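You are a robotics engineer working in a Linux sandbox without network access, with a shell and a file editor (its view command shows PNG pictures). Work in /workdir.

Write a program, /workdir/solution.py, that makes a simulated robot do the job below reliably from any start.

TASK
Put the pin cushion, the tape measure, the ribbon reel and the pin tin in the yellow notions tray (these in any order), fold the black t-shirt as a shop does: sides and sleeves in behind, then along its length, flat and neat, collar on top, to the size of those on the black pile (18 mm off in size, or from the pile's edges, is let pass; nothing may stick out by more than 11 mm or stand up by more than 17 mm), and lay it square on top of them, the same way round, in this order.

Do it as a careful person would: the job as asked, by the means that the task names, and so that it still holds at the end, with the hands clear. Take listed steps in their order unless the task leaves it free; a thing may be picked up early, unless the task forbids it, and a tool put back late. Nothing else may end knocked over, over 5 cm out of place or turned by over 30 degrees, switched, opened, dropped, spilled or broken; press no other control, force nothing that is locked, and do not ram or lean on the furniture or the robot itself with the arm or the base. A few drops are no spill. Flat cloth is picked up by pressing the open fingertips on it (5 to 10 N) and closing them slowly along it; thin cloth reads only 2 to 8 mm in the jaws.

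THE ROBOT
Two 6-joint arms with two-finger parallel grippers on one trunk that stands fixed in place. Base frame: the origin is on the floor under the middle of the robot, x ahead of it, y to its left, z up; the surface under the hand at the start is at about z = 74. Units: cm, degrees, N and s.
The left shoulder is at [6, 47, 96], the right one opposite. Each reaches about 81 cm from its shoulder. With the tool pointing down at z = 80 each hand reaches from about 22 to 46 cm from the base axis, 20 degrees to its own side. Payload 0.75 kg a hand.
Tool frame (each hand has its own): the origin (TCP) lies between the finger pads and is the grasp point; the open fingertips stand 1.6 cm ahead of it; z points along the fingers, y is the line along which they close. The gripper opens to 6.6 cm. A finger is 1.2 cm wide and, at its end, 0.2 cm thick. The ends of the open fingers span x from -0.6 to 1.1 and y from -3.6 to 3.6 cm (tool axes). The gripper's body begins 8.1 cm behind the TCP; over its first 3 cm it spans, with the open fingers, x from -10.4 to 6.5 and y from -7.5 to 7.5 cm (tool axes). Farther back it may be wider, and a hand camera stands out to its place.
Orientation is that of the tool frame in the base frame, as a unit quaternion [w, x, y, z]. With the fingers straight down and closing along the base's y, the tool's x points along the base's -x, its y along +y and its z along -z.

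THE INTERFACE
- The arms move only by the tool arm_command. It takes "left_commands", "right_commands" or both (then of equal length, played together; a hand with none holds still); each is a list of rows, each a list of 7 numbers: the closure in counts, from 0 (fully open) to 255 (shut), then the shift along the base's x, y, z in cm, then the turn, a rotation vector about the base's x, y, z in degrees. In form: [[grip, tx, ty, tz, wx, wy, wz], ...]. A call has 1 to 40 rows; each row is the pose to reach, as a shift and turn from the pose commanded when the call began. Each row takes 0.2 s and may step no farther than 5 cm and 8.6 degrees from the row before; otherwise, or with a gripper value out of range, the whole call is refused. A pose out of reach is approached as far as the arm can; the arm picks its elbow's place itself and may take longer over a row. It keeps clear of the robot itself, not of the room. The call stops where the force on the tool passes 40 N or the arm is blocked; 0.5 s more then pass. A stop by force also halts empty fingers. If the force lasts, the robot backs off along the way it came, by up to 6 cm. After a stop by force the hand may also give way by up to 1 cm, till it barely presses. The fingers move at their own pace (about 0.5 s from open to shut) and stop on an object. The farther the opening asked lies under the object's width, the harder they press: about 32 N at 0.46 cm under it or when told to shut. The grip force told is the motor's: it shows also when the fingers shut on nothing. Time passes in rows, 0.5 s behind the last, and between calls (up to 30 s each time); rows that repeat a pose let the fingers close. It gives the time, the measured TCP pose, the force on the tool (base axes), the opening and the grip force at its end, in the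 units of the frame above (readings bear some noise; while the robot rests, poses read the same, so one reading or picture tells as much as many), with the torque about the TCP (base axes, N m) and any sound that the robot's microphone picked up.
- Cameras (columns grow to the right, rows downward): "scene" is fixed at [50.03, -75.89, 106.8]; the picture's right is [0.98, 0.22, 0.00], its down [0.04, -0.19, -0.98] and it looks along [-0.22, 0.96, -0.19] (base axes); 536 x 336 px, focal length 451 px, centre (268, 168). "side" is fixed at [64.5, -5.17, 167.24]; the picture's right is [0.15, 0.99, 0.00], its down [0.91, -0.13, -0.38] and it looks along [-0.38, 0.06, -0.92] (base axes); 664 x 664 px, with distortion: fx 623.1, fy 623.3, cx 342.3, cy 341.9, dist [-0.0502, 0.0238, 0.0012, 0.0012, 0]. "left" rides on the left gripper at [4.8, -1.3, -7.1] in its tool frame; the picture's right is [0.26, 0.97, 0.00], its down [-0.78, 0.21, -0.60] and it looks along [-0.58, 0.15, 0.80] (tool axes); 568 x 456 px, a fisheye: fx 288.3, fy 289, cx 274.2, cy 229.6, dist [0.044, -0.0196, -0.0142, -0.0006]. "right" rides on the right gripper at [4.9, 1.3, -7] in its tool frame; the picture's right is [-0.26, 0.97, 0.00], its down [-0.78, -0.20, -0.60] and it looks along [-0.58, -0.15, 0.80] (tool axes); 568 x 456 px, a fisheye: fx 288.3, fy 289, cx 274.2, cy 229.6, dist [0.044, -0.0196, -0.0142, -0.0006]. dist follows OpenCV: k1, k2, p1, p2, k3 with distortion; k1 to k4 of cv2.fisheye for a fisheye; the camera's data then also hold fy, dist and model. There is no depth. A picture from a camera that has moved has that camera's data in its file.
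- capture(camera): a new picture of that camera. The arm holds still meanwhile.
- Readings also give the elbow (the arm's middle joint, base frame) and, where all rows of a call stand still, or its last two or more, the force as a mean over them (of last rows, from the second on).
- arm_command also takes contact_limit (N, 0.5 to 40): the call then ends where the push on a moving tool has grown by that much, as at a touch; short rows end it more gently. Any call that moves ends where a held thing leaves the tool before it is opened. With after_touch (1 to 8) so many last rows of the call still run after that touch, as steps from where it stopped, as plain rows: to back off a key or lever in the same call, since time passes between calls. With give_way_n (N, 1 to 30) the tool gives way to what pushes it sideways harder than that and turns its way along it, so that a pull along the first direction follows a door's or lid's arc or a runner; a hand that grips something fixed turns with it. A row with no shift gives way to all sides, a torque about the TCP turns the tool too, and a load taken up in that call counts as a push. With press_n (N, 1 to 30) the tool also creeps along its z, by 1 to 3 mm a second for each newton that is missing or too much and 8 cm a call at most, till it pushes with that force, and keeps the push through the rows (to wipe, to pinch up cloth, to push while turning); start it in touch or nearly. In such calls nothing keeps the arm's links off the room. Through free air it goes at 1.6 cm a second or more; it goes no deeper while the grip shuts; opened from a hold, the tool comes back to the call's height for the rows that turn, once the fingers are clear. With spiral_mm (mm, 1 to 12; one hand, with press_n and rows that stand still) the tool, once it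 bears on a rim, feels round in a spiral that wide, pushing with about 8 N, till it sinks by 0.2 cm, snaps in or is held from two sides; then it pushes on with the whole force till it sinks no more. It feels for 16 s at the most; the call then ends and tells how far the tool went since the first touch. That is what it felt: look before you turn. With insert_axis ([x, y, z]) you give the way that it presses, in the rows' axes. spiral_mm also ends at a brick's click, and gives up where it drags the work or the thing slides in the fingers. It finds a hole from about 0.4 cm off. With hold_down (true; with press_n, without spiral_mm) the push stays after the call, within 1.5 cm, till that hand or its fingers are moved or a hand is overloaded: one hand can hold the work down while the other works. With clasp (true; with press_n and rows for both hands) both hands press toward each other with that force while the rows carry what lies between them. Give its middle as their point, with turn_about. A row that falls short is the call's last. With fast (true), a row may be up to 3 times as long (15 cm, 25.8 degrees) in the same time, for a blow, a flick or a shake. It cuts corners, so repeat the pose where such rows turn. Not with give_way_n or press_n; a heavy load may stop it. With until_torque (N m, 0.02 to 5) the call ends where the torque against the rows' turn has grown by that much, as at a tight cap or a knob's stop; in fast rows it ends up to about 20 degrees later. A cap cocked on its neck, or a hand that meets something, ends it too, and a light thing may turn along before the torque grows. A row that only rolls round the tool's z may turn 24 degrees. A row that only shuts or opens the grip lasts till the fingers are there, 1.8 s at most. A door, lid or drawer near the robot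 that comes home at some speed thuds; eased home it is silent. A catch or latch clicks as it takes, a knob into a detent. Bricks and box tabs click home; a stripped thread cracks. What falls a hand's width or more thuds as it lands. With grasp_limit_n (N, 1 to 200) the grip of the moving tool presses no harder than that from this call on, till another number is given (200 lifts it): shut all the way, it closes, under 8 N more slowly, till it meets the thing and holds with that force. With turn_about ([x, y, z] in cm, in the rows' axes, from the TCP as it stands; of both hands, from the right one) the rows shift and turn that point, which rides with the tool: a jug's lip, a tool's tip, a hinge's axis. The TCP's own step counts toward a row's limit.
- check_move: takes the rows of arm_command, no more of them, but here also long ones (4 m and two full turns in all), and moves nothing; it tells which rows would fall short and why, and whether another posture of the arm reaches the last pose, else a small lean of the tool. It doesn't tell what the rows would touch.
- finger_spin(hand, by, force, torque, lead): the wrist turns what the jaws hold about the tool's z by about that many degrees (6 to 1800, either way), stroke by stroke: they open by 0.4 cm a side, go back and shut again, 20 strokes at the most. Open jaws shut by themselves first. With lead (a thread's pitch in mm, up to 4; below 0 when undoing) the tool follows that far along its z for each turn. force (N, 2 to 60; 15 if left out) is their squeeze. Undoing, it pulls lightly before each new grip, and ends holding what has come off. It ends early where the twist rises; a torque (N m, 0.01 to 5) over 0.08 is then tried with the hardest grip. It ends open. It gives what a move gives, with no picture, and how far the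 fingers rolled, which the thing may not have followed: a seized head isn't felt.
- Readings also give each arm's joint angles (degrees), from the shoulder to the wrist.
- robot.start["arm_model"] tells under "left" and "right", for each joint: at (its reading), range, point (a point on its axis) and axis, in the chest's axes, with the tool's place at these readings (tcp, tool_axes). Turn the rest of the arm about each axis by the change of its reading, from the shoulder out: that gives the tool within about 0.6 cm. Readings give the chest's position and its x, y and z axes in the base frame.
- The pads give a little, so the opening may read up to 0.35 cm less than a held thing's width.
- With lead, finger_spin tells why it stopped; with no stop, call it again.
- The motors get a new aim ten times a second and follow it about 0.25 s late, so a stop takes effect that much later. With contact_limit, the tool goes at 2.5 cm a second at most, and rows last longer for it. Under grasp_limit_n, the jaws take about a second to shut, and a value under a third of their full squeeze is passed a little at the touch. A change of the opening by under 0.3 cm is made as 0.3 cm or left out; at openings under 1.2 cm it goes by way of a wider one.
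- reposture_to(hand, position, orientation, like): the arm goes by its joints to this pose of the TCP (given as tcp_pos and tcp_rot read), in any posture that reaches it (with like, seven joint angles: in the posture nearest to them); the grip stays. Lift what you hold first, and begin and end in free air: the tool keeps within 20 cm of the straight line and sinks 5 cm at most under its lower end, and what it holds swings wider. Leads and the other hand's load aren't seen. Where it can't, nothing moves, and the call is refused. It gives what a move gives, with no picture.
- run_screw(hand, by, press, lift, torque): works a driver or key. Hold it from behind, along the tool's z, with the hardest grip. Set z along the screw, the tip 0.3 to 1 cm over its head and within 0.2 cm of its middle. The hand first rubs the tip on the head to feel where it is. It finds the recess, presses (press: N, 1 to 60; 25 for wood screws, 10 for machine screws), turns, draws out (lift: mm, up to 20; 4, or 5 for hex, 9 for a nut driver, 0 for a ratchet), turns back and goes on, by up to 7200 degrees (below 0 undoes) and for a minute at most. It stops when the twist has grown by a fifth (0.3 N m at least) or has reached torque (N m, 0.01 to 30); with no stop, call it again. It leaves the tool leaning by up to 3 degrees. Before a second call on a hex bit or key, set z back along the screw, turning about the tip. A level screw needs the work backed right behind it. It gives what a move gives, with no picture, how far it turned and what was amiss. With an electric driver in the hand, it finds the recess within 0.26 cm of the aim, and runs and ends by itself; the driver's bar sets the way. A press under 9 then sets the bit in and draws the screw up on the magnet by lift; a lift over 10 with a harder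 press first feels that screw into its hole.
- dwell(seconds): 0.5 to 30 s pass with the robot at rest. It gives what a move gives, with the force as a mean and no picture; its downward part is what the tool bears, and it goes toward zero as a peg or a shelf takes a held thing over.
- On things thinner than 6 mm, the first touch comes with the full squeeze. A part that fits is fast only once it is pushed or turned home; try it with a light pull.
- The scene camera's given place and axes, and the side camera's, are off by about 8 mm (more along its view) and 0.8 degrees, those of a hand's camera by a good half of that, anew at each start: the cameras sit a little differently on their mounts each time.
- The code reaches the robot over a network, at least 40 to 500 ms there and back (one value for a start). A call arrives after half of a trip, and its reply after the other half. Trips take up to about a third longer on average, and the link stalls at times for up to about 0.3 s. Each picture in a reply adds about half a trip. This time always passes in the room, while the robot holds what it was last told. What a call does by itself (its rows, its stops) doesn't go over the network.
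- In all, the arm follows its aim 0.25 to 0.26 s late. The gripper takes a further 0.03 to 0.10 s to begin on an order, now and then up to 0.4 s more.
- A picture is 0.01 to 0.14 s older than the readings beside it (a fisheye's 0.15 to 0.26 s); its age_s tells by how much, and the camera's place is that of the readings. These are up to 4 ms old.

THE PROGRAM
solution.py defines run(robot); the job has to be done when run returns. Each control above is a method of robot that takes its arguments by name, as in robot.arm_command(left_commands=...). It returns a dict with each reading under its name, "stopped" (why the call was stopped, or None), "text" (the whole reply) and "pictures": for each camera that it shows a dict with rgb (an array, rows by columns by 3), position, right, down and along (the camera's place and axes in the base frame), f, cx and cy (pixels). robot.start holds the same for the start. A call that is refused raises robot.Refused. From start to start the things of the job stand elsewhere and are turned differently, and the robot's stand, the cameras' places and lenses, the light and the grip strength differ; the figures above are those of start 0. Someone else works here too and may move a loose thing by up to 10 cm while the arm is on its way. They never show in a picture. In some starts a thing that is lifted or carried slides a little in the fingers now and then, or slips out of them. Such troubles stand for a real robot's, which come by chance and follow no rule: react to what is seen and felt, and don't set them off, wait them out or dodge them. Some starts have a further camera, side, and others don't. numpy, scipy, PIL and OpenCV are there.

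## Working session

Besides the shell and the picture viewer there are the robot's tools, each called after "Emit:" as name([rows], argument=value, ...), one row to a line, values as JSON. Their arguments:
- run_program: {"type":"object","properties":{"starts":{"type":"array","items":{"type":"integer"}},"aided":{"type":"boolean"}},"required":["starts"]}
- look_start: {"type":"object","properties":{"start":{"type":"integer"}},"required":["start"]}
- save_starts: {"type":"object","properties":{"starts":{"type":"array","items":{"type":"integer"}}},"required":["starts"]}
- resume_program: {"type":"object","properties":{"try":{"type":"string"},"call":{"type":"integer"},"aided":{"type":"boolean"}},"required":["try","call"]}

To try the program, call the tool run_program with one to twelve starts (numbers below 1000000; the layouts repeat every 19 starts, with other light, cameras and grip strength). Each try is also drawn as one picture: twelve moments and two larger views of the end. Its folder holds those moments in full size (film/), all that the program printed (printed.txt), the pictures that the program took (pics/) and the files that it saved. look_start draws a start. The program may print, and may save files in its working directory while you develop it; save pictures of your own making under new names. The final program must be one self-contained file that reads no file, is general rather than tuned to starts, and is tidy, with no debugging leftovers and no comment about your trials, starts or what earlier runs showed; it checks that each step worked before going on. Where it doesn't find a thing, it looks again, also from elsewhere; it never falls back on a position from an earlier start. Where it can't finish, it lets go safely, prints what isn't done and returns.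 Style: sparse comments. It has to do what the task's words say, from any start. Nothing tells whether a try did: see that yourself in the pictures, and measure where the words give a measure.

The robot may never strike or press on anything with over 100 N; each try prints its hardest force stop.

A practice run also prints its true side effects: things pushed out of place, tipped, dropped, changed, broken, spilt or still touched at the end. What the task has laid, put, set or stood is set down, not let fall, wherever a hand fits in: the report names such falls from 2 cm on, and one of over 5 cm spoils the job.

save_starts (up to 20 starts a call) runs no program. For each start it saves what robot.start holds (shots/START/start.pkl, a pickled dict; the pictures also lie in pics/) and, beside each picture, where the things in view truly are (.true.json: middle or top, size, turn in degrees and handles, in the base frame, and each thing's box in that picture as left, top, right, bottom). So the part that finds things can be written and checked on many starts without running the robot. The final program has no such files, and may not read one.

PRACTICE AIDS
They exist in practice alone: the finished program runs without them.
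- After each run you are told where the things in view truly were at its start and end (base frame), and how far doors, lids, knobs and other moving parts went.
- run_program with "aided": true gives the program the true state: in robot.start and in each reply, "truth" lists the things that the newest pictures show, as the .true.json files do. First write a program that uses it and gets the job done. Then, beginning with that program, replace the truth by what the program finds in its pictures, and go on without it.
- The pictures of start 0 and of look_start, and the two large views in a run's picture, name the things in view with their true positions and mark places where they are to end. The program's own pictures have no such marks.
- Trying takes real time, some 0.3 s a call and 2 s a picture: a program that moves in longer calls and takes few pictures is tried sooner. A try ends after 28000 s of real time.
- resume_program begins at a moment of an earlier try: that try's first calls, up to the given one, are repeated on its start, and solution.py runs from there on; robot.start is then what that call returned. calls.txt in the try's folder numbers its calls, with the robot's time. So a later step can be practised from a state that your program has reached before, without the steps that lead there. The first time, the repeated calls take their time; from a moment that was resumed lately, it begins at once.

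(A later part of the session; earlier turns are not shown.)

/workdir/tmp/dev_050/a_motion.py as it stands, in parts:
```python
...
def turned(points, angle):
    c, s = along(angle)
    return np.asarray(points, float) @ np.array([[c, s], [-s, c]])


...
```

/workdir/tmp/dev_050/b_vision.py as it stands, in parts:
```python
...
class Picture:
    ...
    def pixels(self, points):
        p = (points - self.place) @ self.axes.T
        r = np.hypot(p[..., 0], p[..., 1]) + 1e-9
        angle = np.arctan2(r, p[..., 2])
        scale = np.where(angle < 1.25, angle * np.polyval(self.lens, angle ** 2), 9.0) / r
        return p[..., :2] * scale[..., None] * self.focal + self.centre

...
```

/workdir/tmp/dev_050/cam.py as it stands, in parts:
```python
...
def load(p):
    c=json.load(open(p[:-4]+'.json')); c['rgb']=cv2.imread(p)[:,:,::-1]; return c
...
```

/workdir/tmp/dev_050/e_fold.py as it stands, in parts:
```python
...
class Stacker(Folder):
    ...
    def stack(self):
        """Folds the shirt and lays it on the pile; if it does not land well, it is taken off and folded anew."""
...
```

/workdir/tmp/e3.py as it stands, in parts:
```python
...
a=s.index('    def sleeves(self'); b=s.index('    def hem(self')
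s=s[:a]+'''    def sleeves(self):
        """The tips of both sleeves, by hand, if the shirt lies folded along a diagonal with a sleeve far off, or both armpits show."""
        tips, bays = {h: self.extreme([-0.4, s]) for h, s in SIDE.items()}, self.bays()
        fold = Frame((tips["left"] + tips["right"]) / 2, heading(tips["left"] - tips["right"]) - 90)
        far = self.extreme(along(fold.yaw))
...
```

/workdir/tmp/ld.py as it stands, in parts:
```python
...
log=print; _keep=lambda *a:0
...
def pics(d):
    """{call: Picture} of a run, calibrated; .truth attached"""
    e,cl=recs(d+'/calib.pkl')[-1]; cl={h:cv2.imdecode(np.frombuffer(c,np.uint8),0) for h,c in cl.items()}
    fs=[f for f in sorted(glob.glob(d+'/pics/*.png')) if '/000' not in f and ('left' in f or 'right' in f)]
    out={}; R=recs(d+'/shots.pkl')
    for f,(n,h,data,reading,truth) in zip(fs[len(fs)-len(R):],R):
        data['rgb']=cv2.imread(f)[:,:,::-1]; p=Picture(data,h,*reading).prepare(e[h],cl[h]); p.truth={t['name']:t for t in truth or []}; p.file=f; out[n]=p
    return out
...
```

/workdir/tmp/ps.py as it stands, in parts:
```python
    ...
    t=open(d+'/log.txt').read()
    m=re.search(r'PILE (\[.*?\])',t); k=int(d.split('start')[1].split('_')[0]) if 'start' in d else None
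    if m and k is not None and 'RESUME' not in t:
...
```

Emit:
run_program(starts=[3016,3018,3019,3009,3003,3010,3017,3002,3005,3007,3011,3015], aided=false)

```text
start 3016: the program ran to its end; ended at 761 s after 343 calls; force stops 1, the hardest at 40 N; side effects: none; picture: runs/050_start3016/film.png
truly, at the start (base frame, cm): pin cushion middle [45.4, 21.3, 75.6], turned -101.0 degrees; yellow notions tray top [65.9, 19.9, 74.4], turned 82.0 degrees; tape measure middle [39.8, 12.6, 75.0], turned 60.0 degrees; ribbon reel middle [35.5, 27.9, 75.1], turned -14.0 degrees; pin tin middle [48.3, 2.0, 75.0], turned -127.0 degrees; black t-shirt middle [59.5, -19.9, 77.0], its own corners (two of the hem, then the upper outer ends) [[51.8, -17.7, 74.2], [58.3, -22.8, 74.4], [58.2, -28.5, 74.1], [54.2, -10.9, 74.1]], the middle of its top edge [69.4, -22.6, 74.9], 18% lying open; notions tray middle [65.9, 19.9, 75.5], turned -98.0 degrees
truly, at the end (base frame, cm): pin cushion middle [69.8, 16.5, 76.0], turned -83.0 degrees; yellow notions tray top [66.8, 20.0, 74.4], turned 83.0 degrees; tape measure middle [70.6, 23.2, 75.4], turned 97.0 degrees; ribbon reel middle [63.6, 17.0, 75.5], turned 1.0 degrees; pin tin middle [63.9, 23.9, 75.4], turned -101.0 degrees; black t-shirt middle [60.4, -72.0, 81.4], its own corners (two of the hem, then the upper outer ends) [[72.5, -66.4, 80.9], [71.9, -74.6, 80.9], [58.8, -68.0, 81.4], [61.2, -79.6, 81.4]], the middle of its top edge [72.3, -68.9, 81.9], 27% lying open

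start 3018: the program ran to its end; ended at 417 s after 208 calls; force stops 0; side effects: fold tee on the floor; picture: runs/050_start3018/film.png
truly, at the start (base frame, cm): pin cushion middle [51.0, 27.4, 75.6], turned -80.0 degrees; yellow notions tray top [68.5, 17.7, 74.4], turned 123.0 degrees; tape measure middle [45.3, 17.7, 75.0], turned -6.0 degrees; ribbon reel middle [40.3, 31.6, 75.1], turned -85.0 degrees; pin tin middle [47.5, 10.4, 75.0], turned -79.0 degrees; black t-shirt middle [57.8, -22.8, 77.0], its own corners (two of the hem, then the upper outer ends) [[50.5, -19.6, 74.2], [56.3, -25.5, 74.4], [55.3, -31.1, 74.1], [53.7, -13.2, 74.1]], the middle of its top edge [67.2, -26.8, 74.9], 18% lying open
truly, at the end (base frame, cm): pin cushion middle [73.1, 17.9, 76.0], turned -28.0 degrees; yellow notions tray top [69.0, 17.9, 74.4], turned 125.0 degrees; tape measure middle [68.8, 23.7, 75.4], turned 64.0 degrees; ribbon reel middle [68.5, 14.1, 75.5], turned -37.0 degrees; pin tin middle [64.3, 19.4, 75.4], turned 32.0 degrees; black t-shirt middle [32.1, 7.8, 1.7], its own corners (two of the hem, then the upper outer ends) [[23.7, 28.5, 0.2], [25.6, -4.1, 0.1], [31.1, -16.3, 0.1], [34.8, 29.7, 0.1]], the middle of its top edge [36.5, 7.8, 0.1], 35% lying open; folded black t-shirt middle [61.6, -53.7, 79.2], turned -118.0 degrees
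Not done: folding the shirt and laying it on the pile (the shirt is not to be seen)

start 3019: the program ran to its end; ended at 394 s after 294 calls; force stops 0; side effects: none; picture: runs/050_start3019/film.png
truly, at the start (base frame, cm): pin cushion middle [48.5, 24.7, 75.6], turned -64.0 degrees; yellow notions tray top [64.3, 8.8, 74.4], turned 112.0 degrees; tape measure middle [46.1, 3.1, 75.0], turned 1.0 degrees; ribbon reel middle [36.6, 22.3, 75.1], turned -81.0 degrees; pin tin middle [36.0, 15.0, 75.0], turned -96.0 degrees; black t-shirt middle [52.7, -23.0, 77.0], its own corners (two of the hem, then the upper outer ends) [[45.1, -20.4, 74.2], [51.4, -25.8, 74.4], [51.0, -31.5, 74.1], [47.8, -13.7, 74.1]], the middle of its top edge [62.5, -26.1, 74.9], 18% lying open; notions tray middle [64.3, 8.8, 75.5], turned -68.0 degrees
truly, at the end (base frame, cm): pin cushion middle [59.5, 9.2, 76.0], turned -43.0 degrees; yellow notions tray top [63.5, 7.1, 74.4], turned 116.0 degrees; tape measure middle [43.1, 6.4, 75.0], turned -2.0 degrees; ribbon reel middle [36.6, 22.3, 75.1], turned -81.0 degrees; pin tin middle [36.0, 15.0, 75.0], turned -96.0 degrees; black t-shirt middle [52.7, -23.0, 77.0], its own corners (two of the hem, then the upper outer ends) [[45.1, -20.4, 74.2], [51.4, -25.8, 74.4], [51.0, -31.5, 74.1], [47.8, -13.7, 74.1]], the middle of its top edge [62.5, -26.1, 74.9], 18% lying open
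Not done: putting the notions in the tray, and all that follows (the tray could not be slid to its place)
Not done: keeping the notions in the tray (not in the tray: tape measure, ribbon reel, pin tin)

start 3009: the program ran to its end; ended at 751 s after 360 calls; force stops 1, the hardest at 40 N; side effects: none; picture: runs/050_start3009/film.png
truly, at the start (base frame, cm): pin cushion middle [45.4, 26.9, 75.6], turned -177.0 degrees; yellow notions tray top [67.0, 14.4, 74.4], turned 71.0 degrees; tape measure middle [49.1, 7.7, 75.0], turned 13.0 degrees; ribbon reel middle [35.7, 12.6, 75.1], turned -58.0 degrees; pin tin middle [41.7, 3.8, 75.0], turned -87.0 degrees; black t-shirt middle [52.3, -29.4, 77.0], its own corners (two of the hem, then the upper outer ends) [[45.8, -24.5, 74.2], [50.2, -31.6, 74.4], [47.9, -36.9, 74.1], [50.5, -19.0, 74.1]], the middle of its top edge [60.5, -35.4, 74.9], 18% lying open
truly, at the end (base frame, cm): pin cushion middle [69.2, 10.7, 76.0], turned -179.0 degrees; yellow notions tray top [67.7, 14.5, 74.4], turned 71.0 degrees; tape measure middle [71.1, 17.4, 75.4], turned 33.0 degrees; ribbon reel middle [63.5, 12.5, 75.5], turned -40.0 degrees; pin tin middle [66.0, 18.8, 75.4], turned -22.0 degrees; black t-shirt middle [57.0, -71.7, 81.4], its own corners (two of the hem, then the upper outer ends) [[67.4, -71.6, 81.4], [68.0, -76.8, 81.7], [58.0, -69.0, 81.1], [55.2, -75.1, 80.8]], the middle of its top edge [68.7, -73.2, 80.8], 26% lying open

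start 3003: the program ran to its end; ended at 627 s after 327 calls; force stops 0; side effects: none; picture: runs/050_start3003/film.png
truly, at the start (base frame, cm): pin cushion middle [52.1, 26.9, 75.6], turned -74.0 degrees; yellow notions tray top [65.8, 16.6, 74.4], turned 86.0 degrees; tape measure middle [50.6, 7.1, 75.0], turned -40.0 degrees; ribbon reel middle [36.3, 27.0, 75.1], turned -54.0 degrees; pin tin middle [30.4, 12.7, 75.0], turned -86.0 degrees; black t-shirt middle [47.7, -14.0, 77.0], its own corners (two of the hem, then the upper outer ends) [[40.9, -9.6, 74.2], [45.7, -16.4, 74.4], [43.8, -21.8, 74.1], [45.3, -3.8, 74.1]], the middle of its top edge [56.2, -19.5, 74.9], 18% lying open
truly, at the end (base frame, cm): pin cushion middle [69.9, 13.2, 76.0], turned -63.0 degrees; yellow notions tray top [66.2, 16.6, 74.4], turned 87.0 degrees; tape measure middle [70.2, 20.2, 75.4], turned -5.0 degrees; ribbon reel middle [63.2, 13.5, 75.5], turned -35.0 degrees; pin tin middle [63.2, 20.3, 75.4], turned -8.0 degrees; black t-shirt middle [42.1, -56.5, 81.4], its own corners (two of the hem, then the upper outer ends) [[52.6, -52.7, 80.9], [53.3, -60.0, 81.5], [42.2, -53.2, 81.1], [42.8, -61.0, 81.0]], the middle of its top edge [54.5, -57.1, 80.7], 26% lying open; folded black t-shirt middle [44.0, -56.5, 79.2], turned -88.0 degrees; folded black t-shirt middle [44.9, -56.3, 77.1], turned -88.0 degrees; folded black t-shirt middle [44.9, -56.3, 75.0], turned -88.0 degrees

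start 3010: the program ran to its end; ended at 598 s after 319 calls; force stops 0; side effects: none; picture: runs/050_start3010/film.png
truly, at the start (base frame, cm): pin cushion middle [44.6, 26.8, 75.6], turned -107.0 degrees; yellow notions tray top [62.7, 12.9, 74.4], turned 95.0 degrees; tape measure middle [45.6, 9.7, 75.0], turned -17.0 degrees; ribbon reel middle [42.0, 18.3, 75.1], turned 62.0 degrees; pin tin middle [42.6, 0.4, 75.0], turned -133.0 degrees; black t-shirt middle [57.2, -29.6, 77.0], its own corners (two of the hem, then the upper outer ends) [[49.5, -27.4, 74.2], [56.0, -32.5, 74.4], [55.8, -38.2, 74.1], [52.0, -20.5, 74.1]], the middle of its top edge [67.1, -32.4, 74.9], 18% lying open
truly, at the end (base frame, cm): pin cushion middle [66.7, 10.0, 76.0], turned -83.0 degrees; yellow notions tray top [63.1, 12.7, 74.4], turned 95.0 degrees; tape measure middle [66.5, 16.8, 75.4], turned 28.0 degrees; ribbon reel middle [60.4, 9.3, 75.5], turned 95.0 degrees; pin tin middle [59.7, 16.2, 75.4], turned -87.0 degrees; black t-shirt middle [57.9, -60.1, 81.3], its own corners (two of the hem, then the upper outer ends) [[68.4, -59.9, 81.1], [66.1, -70.0, 81.5], [59.2, -56.3, 81.2], [60.0, -64.7, 81.0]], the middle of its top edge [70.0, -63.9, 80.4], 28% lying open

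start 3017: the program ran to its end; ended at 928 s after 448 calls; force stops 0; side effects: none; picture: runs/050_start3017/film.png
truly, at the start (base frame, cm): pin cushion middle [33.7, 22.6, 75.6], turned -94.0 degrees; yellow notions tray top [61.4, 16.3, 74.4], turned 113.0 degrees; tape measure middle [41.5, 24.4, 75.0], turned -9.0 degrees; ribbon reel middle [45.3, 38.1, 75.1], turned -70.0 degrees; pin tin middle [36.1, 15.4, 75.0], turned 12.0 degrees; black t-shirt middle [54.7, -13.5, 77.0], its own corners (two of the hem, then the upper outer ends) [[47.1, -11.1, 74.2], [53.5, -16.3, 74.4], [53.1, -22.0, 74.1], [49.6, -4.3, 74.1]], the middle of its top edge [64.5, -16.5, 74.9], 18% lying open; notions tray middle [61.4, 16.3, 75.5], turned -67.0 degrees
truly, at the end (base frame, cm): pin cushion middle [66.6, 15.1, 76.0], turned -40.0 degrees; yellow notions tray top [62.2, 16.4, 74.4], turned 113.0 degrees; tape measure middle [63.8, 21.4, 75.4], turned 41.0 degrees; ribbon reel middle [60.8, 12.3, 75.5], turned -47.0 degrees; pin tin middle [57.8, 18.6, 75.4], turned 109.0 degrees; black t-shirt middle [57.7, -56.2, 81.3], its own corners (two of the hem, then the upper outer ends) [[69.1, -54.4, 80.7], [67.0, -63.6, 81.5], [58.4, -53.4, 81.1], [59.1, -59.2, 80.7]], the middle of its top edge [69.1, -58.6, 80.1], 28% lying open; folded black t-shirt middle [57.1, -56.1, 79.2], turned -105.0 degrees; folded black t-shirt middle [57.1, -56.5, 77.1], turned -104.0 degrees; notions tray middle [62.2, 16.4, 75.5], turned -67.0 degrees; folded black t-shirt middle [57.1, -56.6, 75.0], turned -103.0 degrees

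start 3002: the program ran to its end; ended at 694 s after 322 calls; force stops 0; side effects: none; picture: runs/050_start3002/film.png
truly, at the start (base frame, cm): pin cushion middle [36.3, 24.5, 75.6], turned -104.0 degrees; yellow notions tray top [52.1, 22.6, 74.4], turned 93.0 degrees; tape measure middle [40.9, 1.6, 75.0], turned 3.0 degrees; ribbon reel middle [35.2, 12.5, 75.1], turned 147.0 degrees; pin tin middle [33.7, 4.4, 75.0], turned -103.0 degrees; black t-shirt middle [47.1, -18.7, 77.0], its own corners (two of the hem, then the upper outer ends) [[39.0, -18.8, 74.2], [46.7, -21.8, 74.4], [48.2, -27.3, 74.1], [39.4, -11.6, 74.1]], the middle of its top edge [57.3, -18.5, 74.9], 18% lying open; notions tray middle [52.1, 22.6, 75.5], turned -87.0 degrees
truly, at the end (base frame, cm): pin cushion middle [56.5, 19.2, 76.0], turned -44.0 degrees; yellow notions tray top [52.4, 22.4, 74.4], turned 93.0 degrees; tape measure middle [55.6, 26.4, 75.4], turned 56.0 degrees; ribbon reel middle [49.7, 18.9, 75.5], turned -169.0 degrees; pin tin middle [49.3, 25.6, 75.4], turned -92.0 degrees; black t-shirt middle [43.9, -59.9, 81.2], its own corners (two of the hem, then the upper outer ends) [[55.0, -62.1, 80.8], [54.0, -67.8, 81.3], [46.0, -55.2, 81.5], [42.9, -63.1, 81.3]], the middle of its top edge [53.9, -64.4, 81.1], 27% lying open; notions tray middle [52.4, 22.4, 75.5], turned -87.0 degrees; folded black t-shirt middle [46.2, -61.2, 77.1], turned -109.0 degrees; folded black t-shirt middle [46.4, -61.3, 75.0], turned -109.0 degrees

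start 3005: the program ran to its end; ended at 689 s after 346 calls; force stops 0; side effects: none; picture: runs/050_start3005/film.png
truly, at the start (base frame, cm): pin cushion middle [46.9, 21.3, 75.6], turned -169.0 degrees; yellow notions tray top [61.5, 12.9, 74.4], turned 94.0 degrees; tape measure middle [45.1, 9.0, 75.0], turned -31.0 degrees; ribbon reel middle [34.4, 23.9, 75.1], turned 32.0 degrees; pin tin middle [31.6, 6.3, 75.0], turned -83.0 degrees; black t-shirt middle [50.1, -26.9, 77.0], its own corners (two of the hem, then the upper outer ends) [[42.4, -24.8, 74.2], [49.0, -29.8, 74.4], [48.9, -35.5, 74.1], [44.6, -18.0, 74.1]], the middle of its top edge [60.0, -29.5, 74.9], 18% lying open; notions tray middle [61.5, 12.9, 75.5], turned -86.0 degrees
truly, at the end (base frame, cm): pin cushion middle [66.7, 10.1, 76.0], turned -142.0 degrees; yellow notions tray top [62.3, 12.7, 74.4], turned 95.0 degrees; tape measure middle [65.5, 16.7, 75.4], turned 11.0 degrees; ribbon reel middle [59.4, 9.1, 75.5], turned 57.0 degrees; pin tin middle [58.9, 15.9, 75.4], turned 0.0 degrees; black t-shirt middle [37.1, -67.7, 81.3], its own corners (two of the hem, then the upper outer ends) [[49.3, -66.8, 80.6], [48.9, -73.1, 80.4], [37.4, -63.9, 81.9], [36.5, -72.3, 81.2]], the middle of its top edge [48.8, -68.3, 81.0], 27% lying open; folded black t-shirt middle [37.2, -67.8, 79.2], turned -97.0 degrees

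start 3007: the program ran to its end; ended at 774 s after 375 calls; force stops 1, the hardest at 40 N; side effects: none; picture: runs/050_start3007/film.png
truly, at the start (base frame, cm): pin cushion middle [45.0, 22.1, 75.6], turned -80.0 degrees; yellow notions tray top [63.4, 12.6, 74.4], turned 55.0 degrees; tape measure middle [39.1, 6.8, 75.0], turned -4.0 degrees; ribbon reel middle [46.8, 8.5, 75.1], turned -94.0 degrees; pin tin middle [33.8, 14.9, 75.0], turned -98.0 degrees; black t-shirt middle [63.2, -24.0, 77.0], its own corners (two of the hem, then the upper outer ends) [[55.1, -24.2, 74.2], [62.9, -27.1, 74.4], [64.4, -32.6, 74.1], [55.4, -17.0, 74.1]], the middle of its top edge [73.4, -23.6, 74.9], 18% lying open; notions tray middle [63.4, 12.6, 75.5], turned -125.0 degrees
truly, at the end (base frame, cm): pin cushion middle [65.2, 7.9, 76.0], turned -91.0 degrees; yellow notions tray top [63.9, 12.6, 74.4], turned 56.0 degrees; tape measure middle [68.6, 13.7, 75.4], turned 0.0 degrees; ribbon reel middle [59.6, 11.6, 75.5], turned -95.0 degrees; pin tin middle [63.3, 17.2, 75.4], turned -128.0 degrees; black t-shirt middle [61.2, -60.1, 81.3], its own corners (two of the hem, then the upper outer ends) [[72.1, -61.4, 81.5], [71.8, -67.3, 81.5], [63.4, -55.6, 81.5], [59.8, -63.0, 81.1]], the middle of its top edge [72.6, -64.3, 80.9], 27% lying open

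start 3011: the program ran to its end; ended at 605 s after 301 calls; force stops 1, the hardest at 40 N; side effects: none; picture: runs/050_start3011/film.png
truly, at the start (base frame, cm): pin cushion middle [41.3, 40.4, 75.6], turned -104.0 degrees; yellow notions tray top [55.1, 25.2, 74.4], turned 81.0 degrees; tape measure middle [31.7, 29.1, 75.0], turned 3.0 degrees; ribbon reel middle [33.3, 37.9, 75.1], turned -85.0 degrees; pin tin middle [30.8, 16.8, 75.0], turned -103.0 degrees; black t-shirt middle [55.9, -15.3, 77.0], its own corners (two of the hem, then the upper outer ends) [[47.9, -16.1, 74.2], [55.8, -18.4, 74.4], [57.8, -23.7, 74.1], [47.6, -8.9, 74.1]], the middle of its top edge [66.0, -14.1, 74.9], 18% lying open; notions tray middle [55.1, 25.2, 75.5], turned -99.0 degrees
truly, at the end (base frame, cm): pin cushion middle [58.5, 21.4, 76.0], turned -92.0 degrees; yellow notions tray top [55.5, 25.2, 74.4], turned 81.0 degrees; tape measure middle [59.3, 28.1, 75.4], turned 66.0 degrees; ribbon reel middle [52.1, 22.4, 75.5], turned -84.0 degrees; pin tin middle [53.2, 29.2, 75.4], turned -104.0 degrees; black t-shirt middle [66.5, 0.3, 75.2], its own corners (two of the hem, then the upper outer ends) [[54.3, 2.3, 75.0], [54.6, -3.2, 74.4], [65.4, 5.3, 75.5], [65.9, -4.5, 75.2]], the middle of its top edge [54.2, -0.9, 74.2], 25% lying open; folded black t-shirt middle [57.2, -41.5, 79.2], turned -111.0 degrees; folded black t-shirt middle [57.4, -41.7, 77.1], turned -110.0 degrees; notions tray middle [55.5, 25.2, 75.5], turned -99.0 degrees; folded black t-shirt middle [57.7, -41.4, 75.0], turned -114.0 degrees
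Not done: folding the shirt and laying it on the pile (the pile could not be slid within reach)

start 3015: the program ran to its end; ended at 669 s after 323 calls; force stops 1, the hardest at 40 N; side effects: none; picture: runs/050_start3015/film.png
truly, at the start (base frame, cm): pin cushion middle [40.3, 33.8, 75.6], turned -57.0 degrees; yellow notions tray top [58.3, 31.3, 74.4], turned 60.0 degrees; tape measure middle [31.0, 11.4, 75.0], turned 10.0 degrees; ribbon reel middle [38.6, 25.4, 75.1], turned -100.0 degrees; pin tin middle [31.3, 23.6, 75.0], turned -66.0 degrees; black t-shirt middle [58.4, -16.3, 77.0], its own corners (two of the hem, then the upper outer ends) [[51.2, -12.6, 74.2], [56.6, -18.8, 74.4], [55.4, -24.4, 74.1], [54.8, -6.4, 74.1]], the middle of its top edge [67.5, -20.8, 74.9], 18% lying open; notions tray middle [58.3, 31.3, 75.5], turned -120.0 degrees
truly, at the end (base frame, cm): pin cushion middle [59.5, 26.5, 76.0], turned -67.0 degrees; yellow notions tray top [58.5, 31.1, 74.4], turned 60.0 degrees; tape measure middle [63.6, 32.7, 75.4], turned 30.0 degrees; ribbon reel middle [54.0, 29.8, 75.5], turned -108.0 degrees; pin tin middle [57.6, 35.8, 75.4], turned -34.0 degrees; black t-shirt middle [47.8, -55.0, 81.3], its own corners (two of the hem, then the upper outer ends) [[56.3, -50.7, 81.2], [58.8, -58.6, 81.1], [49.1, -51.0, 81.8], [50.3, -57.9, 80.8]], the middle of its top edge [61.3, -53.7, 79.3], 30% lying open; folded black t-shirt middle [48.7, -55.1, 79.2], turned -81.0 degrees; folded black t-shirt middle [49.0, -54.5, 77.1], turned -81.0 degrees; notions tray middle [58.5, 31.1, 75.5], turned -120.0 degrees; folded black t-shirt middle [49.0, -54.5, 75.0], turned -81.0 degrees
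```

```bash
cd /workdir; ls runs | tail -14; for d in runs/050*; do echo "== $d"; grep -E "ONPILE|SLIP|FAILED|\] TAKE|\] TOP" $d/log.txt | cut -c1-200; tail -1 $d/log.txt | cut -c1-60; done
```

```text
049_start2030
049_start2031
050_start3002
050_start3003
050_start3005
050_start3007
050_start3009
050_start3010
050_start3011
050_start3015
050_start3016
050_start3017
050_start3018
050_start3019
== runs/050_start3002
[2547] TAKE -9 [[-7.12, 6.15], [-7.12, -6.76]] [0.74, 0.72]
[2547] TOP [36.67, -2.0, 4.82] [-2.11, 0.6, -3.42]
[2989] ONPILE [-1.09, 0.72] -1.92 [22.97, 20.68] 0.71 [-3.96, 0.51]
[3276] #322 t=694.0 l 2 to [34.0, 32.0, 104.0] tilt 0 err [-
== runs/050_start3003
[2161] TAKE -9 [[-8.39, 6.58], [-8.39, -6.63]] [0.64, 0.74]
[2161] TOP [37.89, -2.54, -1.64] [-2.14, 0.68, -3.85]
[2657] ONPILE [-0.45, 0.51] -0.69 [21.58, 20.56] 0.68 [-2.95, 0.18]
[2980] #327 t=627.0 l 2 to [34.0, 32.0, 104.0] tilt 0 err [-
== runs/050_start3005
[2169] TAKE -18 [[-7.72, 6.36], [-7.72, -6.31]] [0.73, 0.7]
[2169] TOP [40.01, -1.44, 1.36] [-2.44, 0.72, -4.77]
[2678] ONPILE [0.25, 0.52] -0.72 [23.44, 20.69] 1.3 [-1.83, 0.65]
[3140] #346 t=689.1 l 2 to [34.0, 32.0, 104.0] tilt 0 err [-
== runs/050_start3007
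[2785] TAKE -12 [[-8.11, 5.85], [-8.11, -6.47]] [0.72, 0.72]
[2785] TOP [39.07, -1.86, -0.04] [-2.21, 0.46, -2.1]
[3126] ONPILE [-0.17, 0.77] 1.8 [22.65, 21.31] 0.96 [-2.39, 0.52]
[3492] #375 t=774.0 l 2 to [34.0, 32.0, 104.0] tilt 0 err [-
== runs/050_start3009
[2299] TAKE -12 [[-8.42, 5.91], [-8.42, -6.39]] [0.85, 0.75]
[2299] TOP [39.23, -2.74, -0.19] [-2.35, 0.44, -2.72]
[2745] ONPILE [-0.01, 0.47] -0.97 [23.21, 21.3] 0.95 [-2.12, 1.09]
[3218] #360 t=750.7 l 2 to [34.0, 32.0, 104.0] tilt 0 err [-
== runs/050_start3010
[2151] TAKE -12 [[-8.57, 5.5], [-8.57, -5.94]] [0.74, 0.9]
[2151] TOP [38.22, -2.72, 3.7] [-2.08, 0.58, -3.45]
[2647] ONPILE [-0.29, 0.46] -0.92 [21.96, 20.91] 0.82 [-2.36, 0.4]
[3036] #319 t=597.8 l 2 to [34.0, 32.0, 104.0] tilt 0 err [-
== runs/050_start3011
[2264] FAILED folding the shirt and laying it on the pile Traceback (most recent call last):
[2359] #301 t=604.7 l 2 to [34.0, 32.0, 104.0] tilt 0 err [-
== runs/050_start3015
[2206] TAKE -12 [[-8.35, 6.46], [-8.35, -6.18]] [0.44, 0.73]
[2206] TOP [38.7, -2.53, -3.34] [-2.29, 0.7, -3.23]
[2721] ONPILE [-0.39, 0.37] -3.55 [22.5, 21.03] 0.85 [-2.71, 0.15]
[3136] #323 t=669.0 l 2 to [34.0, 32.0, 104.0] tilt 0 err [-
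== runs/050_start3016
[2322] TAKE missed [0.49, 0.42]
[2395] TAKE missed [6.57, 6.57]
[2442] TAKE -18 [[-6.65, 5.95], [-6.65, -5.75]] [0.7, 0.42]
[2442] TOP [38.7, -1.34, -10.01] [-1.92, 0.46, 1.76]
[2922] ONPILE [0.12, -0.15] -1.78 [23.84, 20.5] 0.69 [-1.78, 0.71]
[3315] #343 t=761.1 l 2 to [34.0, 32.0, 104.0] tilt 0 err [-
== runs/050_start3017
[ 630] SLIP the shirt slipped from the fingers
[2113] SLIP the sides are not folded in straight
[3707] TAKE missed [0.7, 0.39]
[3762] TAKE -18 [[-7.43, 5.77], [-7.43, -5.36]] [0.75, 0.52]
[3762] TOP [38.26, -1.8, 8.37] [-2.05, 0.63, -3.41]
[4102] ONPILE [-0.08, 0.58] 1.91 [23.03, 22.01] 1.03 [-1.71, 0.01]
[4359] #448 t=928.1 l 2 to [34.0, 32.0, 104.0] tilt 0 err [0
== runs/050_start3018
[2037] FAILED folding the shirt and laying it on the pile Traceback (most recent call last):
[2131] #208 t=417.0 l 2 to [34.0, 32.0, 104.0] tilt 0 err [-
== runs/050_start3019
[ 178] FAILED putting the notions in the tray, and all that follows Traceback (most recent call last):
[ 699] FAILED keeping the notions in the tray Traceback (most recent call last):
[ 710] #294 t=393.7 l 2 to [34.0, 32.0, 104.0] tilt 0 err [-
```

```bash
cd /workdir; cat tmp/top.py; cat tmp/ld.py
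```

```text
"""top.py RUN... : right-hand picture before each ONPILE, rectified in the top slab's frame, with truth; below it the scene view"""
import sys,pickle,glob,json,re,numpy as np
exec("".join(open("dev/"+f).read() for f in ["a_motion.py","b_vision.py"]))
from PIL import Image
def recs(f):
    out=[]
    with open(f,'rb') as fh:
        while True:
            try: out.append(pickle.load(fh))
            except EOFError: return out
def nums(d,cam): return sorted(glob.glob(d+'/pics/*_%s.png'%cam),key=lambda f:int(f.split('/')[-1].split('_')[0]))
tiles=[]
for d in sum([sorted(glob.glob('runs/'+a+'*')) for a in sys.argv[1:]],[]):
    shots=recs(d+'/shots.pkl'); e,cl=recs(d+'/calib.pkl')[-1]
    L=open(d+'/log.txt').read().split('\n')
    sh=[s for s in shots if s[1]=='right']; F=dict((s[0],(s,f)) for s,f in zip(sh[::-1],nums(d,'right')[::-1]))
    for i,l in enumerate(L):
        if 'ONPILE' not in l: continue
        n=int(re.search(r'#(\d+) pic right',[x for x in L[:i] if 'pic right' in x][-1])[1]); s,f=F[n]
        t=s[4] or []; sl=sorted([x for x in t if 'folded' in x['name']],key=lambda x:x['centre'][2]); sh_=[x for x in t if x['name']=='black t-shirt']
        if not sl or sl[-1]['centre'][2]<78.5:
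            for s2 in shots[::-1]:
                sl=[x for x in s2[4] or [] if 'folded' in x['name'] and x['centre'][2]>78.5]
                if sl and s2[0]<n: break
        if sl: yaw=sl[-1]['yaw']+90; c=np.array(sl[-1]['centre'][:2])
        else:
            v=eval(re.search(r'TOP (\[.*?\])',[x for x in L[:i] if ' TOP ' in x][-1])[1]); c,yaw=np.array(v[:2]),v[2]
        p=Picture({**s[2],'rgb':np.array(Image.open(f).convert('RGB'))},s[1],*s[3]); p.correct(e[s[1]]); S=14
        g=np.stack(np.meshgrid(np.arange(16,-16,-1/S),np.arange(15,-15,-1/S),indexing='ij'),-1)
        uv=p.pixels(np.dstack([c+turned(g,yaw),np.full(g.shape[:2],81.3)])).astype(np.float32)
        im=cv2.remap(p.rgb,uv,None,cv2.INTER_CUBIC).astype(float); m=np.median(im[100:-100,80:-80]); im=np.clip(110*(im/m)**1.2,0,255).astype(np.uint8).copy()
        px=lambda q:(int((15-q[1])*S),int((16-q[0])*S))
        cv2.rectangle(im,px((11.6,10.2)),px((-11.6,-10.2)),(0,255,0),1); cv2.rectangle(im,px((13.4,12)),px((-13.4,-12)),(255,0,0),1)
        loc=lambda q:turned(np.array(q[:2])-c,-yaw); top=0
        if sh_:
            h=sh_[0]; top=h['top_z']
            for q in h['corners']: cv2.circle(im,px(loc(q)),3,(255,255,0),-1)
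            for q in h['own_corners']: cv2.circle(im,px(loc(q)),3,(0,255,255),-1)
            cv2.circle(im,px(loc(h['neck'])),3,(255,0,255),-1)
            print(d[9:],s[0],'corners',[loc(q).round(1).tolist() for q in h['corners']],'hem',[loc(q).round(1).tolist() for q in h['own_corners'][:2]],'neck',loc(h['neck']).round(1),'mean',loc(h['centre']).round(1),'top',top)
        cv2.putText(im,'%s top %.1f'%(d[5:],top),(3,14),0,0.5,(0,0,255),1)
        k=int(f.split('/')[-1].split('_')[0]); sc=[x for x in nums(d,'scene') if int(x.split('/')[-1].split('_')[0])>k]
        low=np.zeros((280,im.shape[1],3),np.uint8)
        if sc:
            j=json.load(open(sc[0][:-4]+'.json')); j=j.get('camera',j); q=np.array([j['right'],j['down'],j['along']])@(np.r_[c,80]-j['position']); u,v=j['f']*q[:2]/q[2]+[j['cx'],j['cy']]; w=17*j['f']/q[2]
            low=np.array(Image.open(sc[0]).convert('RGB').crop((u-w,v-w*2/3,u+w,v+w*2/3)).resize(low.shape[1::-1],Image.BICUBIC)); low=(255*(low/255.)**0.6).astype(np.uint8)
        tiles.append(np.vstack([im,low]))
n=min(int(__import__('os').environ.get('C',4)),len(tiles)); tiles+=[0*tiles[0]]*(-len(tiles)%n)
Image.fromarray(np.vstack([np.hstack(tiles[i:i+n]) for i in range(0,len(tiles),n)])).save('tmp/a.png')
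import sys,glob,pickle,time,os
exec(open('solution.py').read())
log=print; _keep=lambda *a:0
sys.path.insert(0,'dev')
from cam import tile,gam
def recs(f):
    out=[]
    with open(f,'rb') as fh:
        while True:
            try: out.append(pickle.load(fh))
            except EOFError: return out
def pics(d):
    """{call: Picture} of a run, calibrated; .truth attached"""
    e,cl=recs(d+'/calib.pkl')[-1]; cl={h:cv2.imdecode(np.frombuffer(c,np.uint8),0) for h,c in cl.items()}
    fs=[f for f in sorted(glob.glob(d+'/pics/*.png')) if '/000' not in f and ('left' in f or 'right' in f)]
    out={}; R=recs(d+'/shots.pkl')
    for f,(n,h,data,reading,truth) in zip(fs[len(fs)-len(R):],R):
        data['rgb']=cv2.imread(f)[:,:,::-1]; p=Picture(data,h,*reading).prepare(e[h],cl[h]); p.truth={t['name']:t for t in truth or []}; p.file=f; out[n]=p
    return out
def show(colour,seen=None,g=.6):
    im=(np.clip(colour*.8,0,1)**g*255).astype(np.uint8)
    if seen is not None: im[~seen]=(40,0,60)
    return np.ascontiguousarray(im[::-1,::-1,::-1])
def px(ch,p):
    i=(np.asarray(p)[...,:2]-ch.origin)/ch.cell
    return np.round(np.stack([ch.x.shape[1]-1-i[...,1],ch.x.shape[0]-1-i[...,0]],-1)).astype(int)
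def grid(im,ch,step=10):
    for x in range(-100,100,step):
        for y in range(-100,100,step): cv2.drawMarker(im,tuple(px(ch,(x,y)).tolist()),(0,0,255),cv2.MARKER_CROSS,3)
        cv2.putText(im,str(x),(0,int(px(ch,(x,0))[1])),0,.35,(0,0,255)); cv2.putText(im,str(x),(int(px(ch,(0,x))[0])-6,9),0,.35,(0,0,255))
    return im
```

```bash
cd /workdir; C=5 python tmp/top.py 050
```

```text
(no output)
```

View /workdir/tmp/a.png

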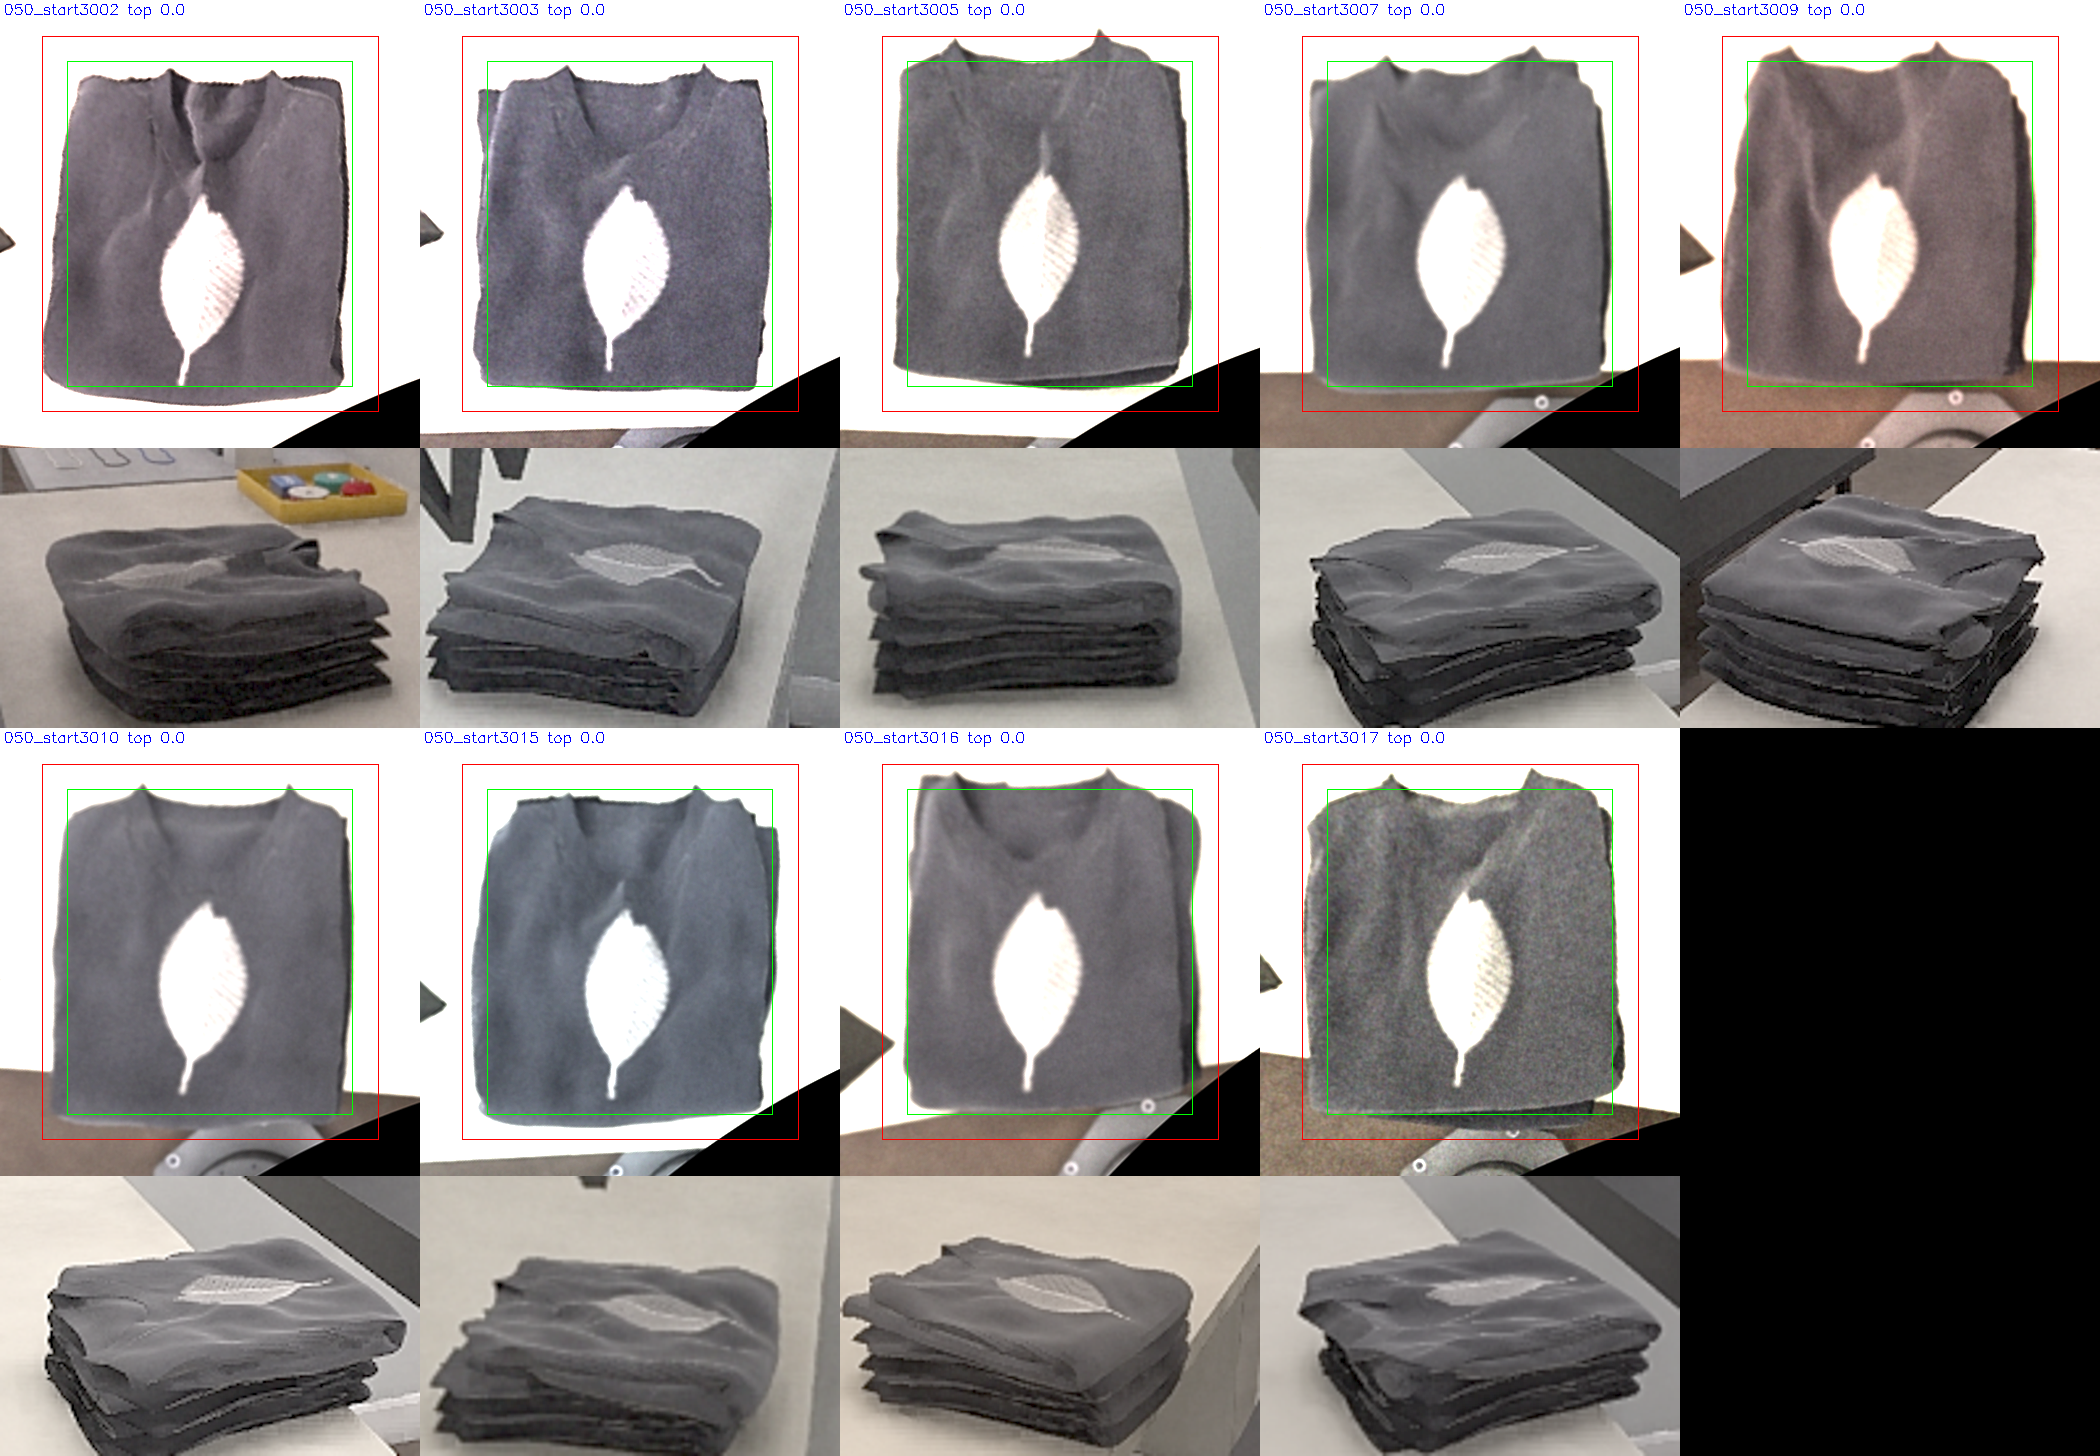

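```bash
cd /workdir; cat > tmp/end.py <<'EOF'
"""end.py RUN: final right picture rectified in the pile's last measured frame + scene crop"""
exec(open('tmp/ld.py').read())
import re,json
from PIL import Image
tiles=[]
for d in sum([sorted(glob.glob('runs/'+a+'*')) for a in sys.argv[1:]],[]):
    t=open(d+'/log.txt').read()
    if 'ONPILE' not in t: continue
    P=pics(d); n=max(k for k in P if P[k].hand=='right'); p=P[n]
    v=np.array(eval(re.findall(r'PILE (\[.*?\])',t)[-1])); home=re.findall(r'\] PILE (\[.*?\])',t)[0]; c,yaw=v[:2],v[2]; S=14
    print(d[5:],'end',v,'home',home)
    g=np.stack(np.meshgrid(np.arange(16,-16,-1/S),np.arange(15,-15,-1/S),indexing='ij'),-1)
    uv=p.pixels(np.dstack([c+turned(g,yaw),np.full(g.shape[:2],81.3)])).astype(np.float32)
    im=cv2.remap(p.rgb,uv,None,cv2.INTER_CUBIC).astype(float); m=np.median(im[100:-100,80:-80]); im=np.clip(110*(im/m)**1.2,0,255).astype(np.uint8).copy()
    px=lambda q:(int((15-q[1])*S),int((16-q[0])*S))
    cv2.rectangle(im,px((11.6,10.2)),px((-11.6,-10.2)),(0,255,0),1); cv2.rectangle(im,px((13.4,12)),px((-13.4,-12)),(255,0,0),1)
    cv2.putText(im,d[5:],(3,14),0,0.5,(0,0,255),1)
    sc=sorted(glob.glob(d+'/pics/*_scene.png'))[-1]
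    j=json.load(open(sc[:-4]+'.json')); j=j.get('camera',j); q=np.array([j['right'],j['down'],j['along']])@(np.r_[c,80]-j['position']); low=np.zeros((280,im.shape[1],3),np.uint8)
    if q[2]>10:
        u,v=j['f']*q[:2]/q[2]+[j['cx'],j['cy']]; w=17*j['f']/q[2]
        low=np.array(Image.open(sc).convert('RGB').crop((u-w,v-w*2/3,u+w,v+w*2/3)).resize(low.shape[1::-1],Image.BICUBIC)); low=(255*(low/255.)**0.6).astype(np.uint8)
    tiles.append(np.vstack([im,low]))
n=min(5,len(tiles)); tiles+=[0*tiles[0]]*(-len(tiles)%n)
Image.fromarray(np.vstack([np.hstack(tiles[i:i+n]) for i in range(0,len(tiles),n)])).save('tmp/a.png')
EOF
python tmp/end.py 050
```

```text
050_start3002 end [ 44.11 -60.09 -18.4 ] home [43.96, -60.47, -16.22]
050_start3003 end [ 41.75 -56.21   1.38] home [42.57, -55.82, -4.46]
050_start3005 end [ 36.29 -68.21  -5.97] home [38.9, -68.93, -7.44]
050_start3007 end [ 61.55 -60.45 -14.95] home [60.25, -61.51, -14.15]
050_start3009 end [ 57.62 -72.79  -5.94] home [56.04, -73.65, -3.13]
050_start3010 end [ 58.62 -60.79 -13.27] home [58.28, -60.36, -17.33]
050_start3015 end [ 47.38 -55.5    6.84] home [46.68, -55.39, 8.78]
050_start3016 end [ 61.26 -72.07  14.75] home [59.58, -71.47, 22.0]
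050_start3017 end [ 57.68 -56.35  -9.82] home [58.15, -55.28, -8.78]
```

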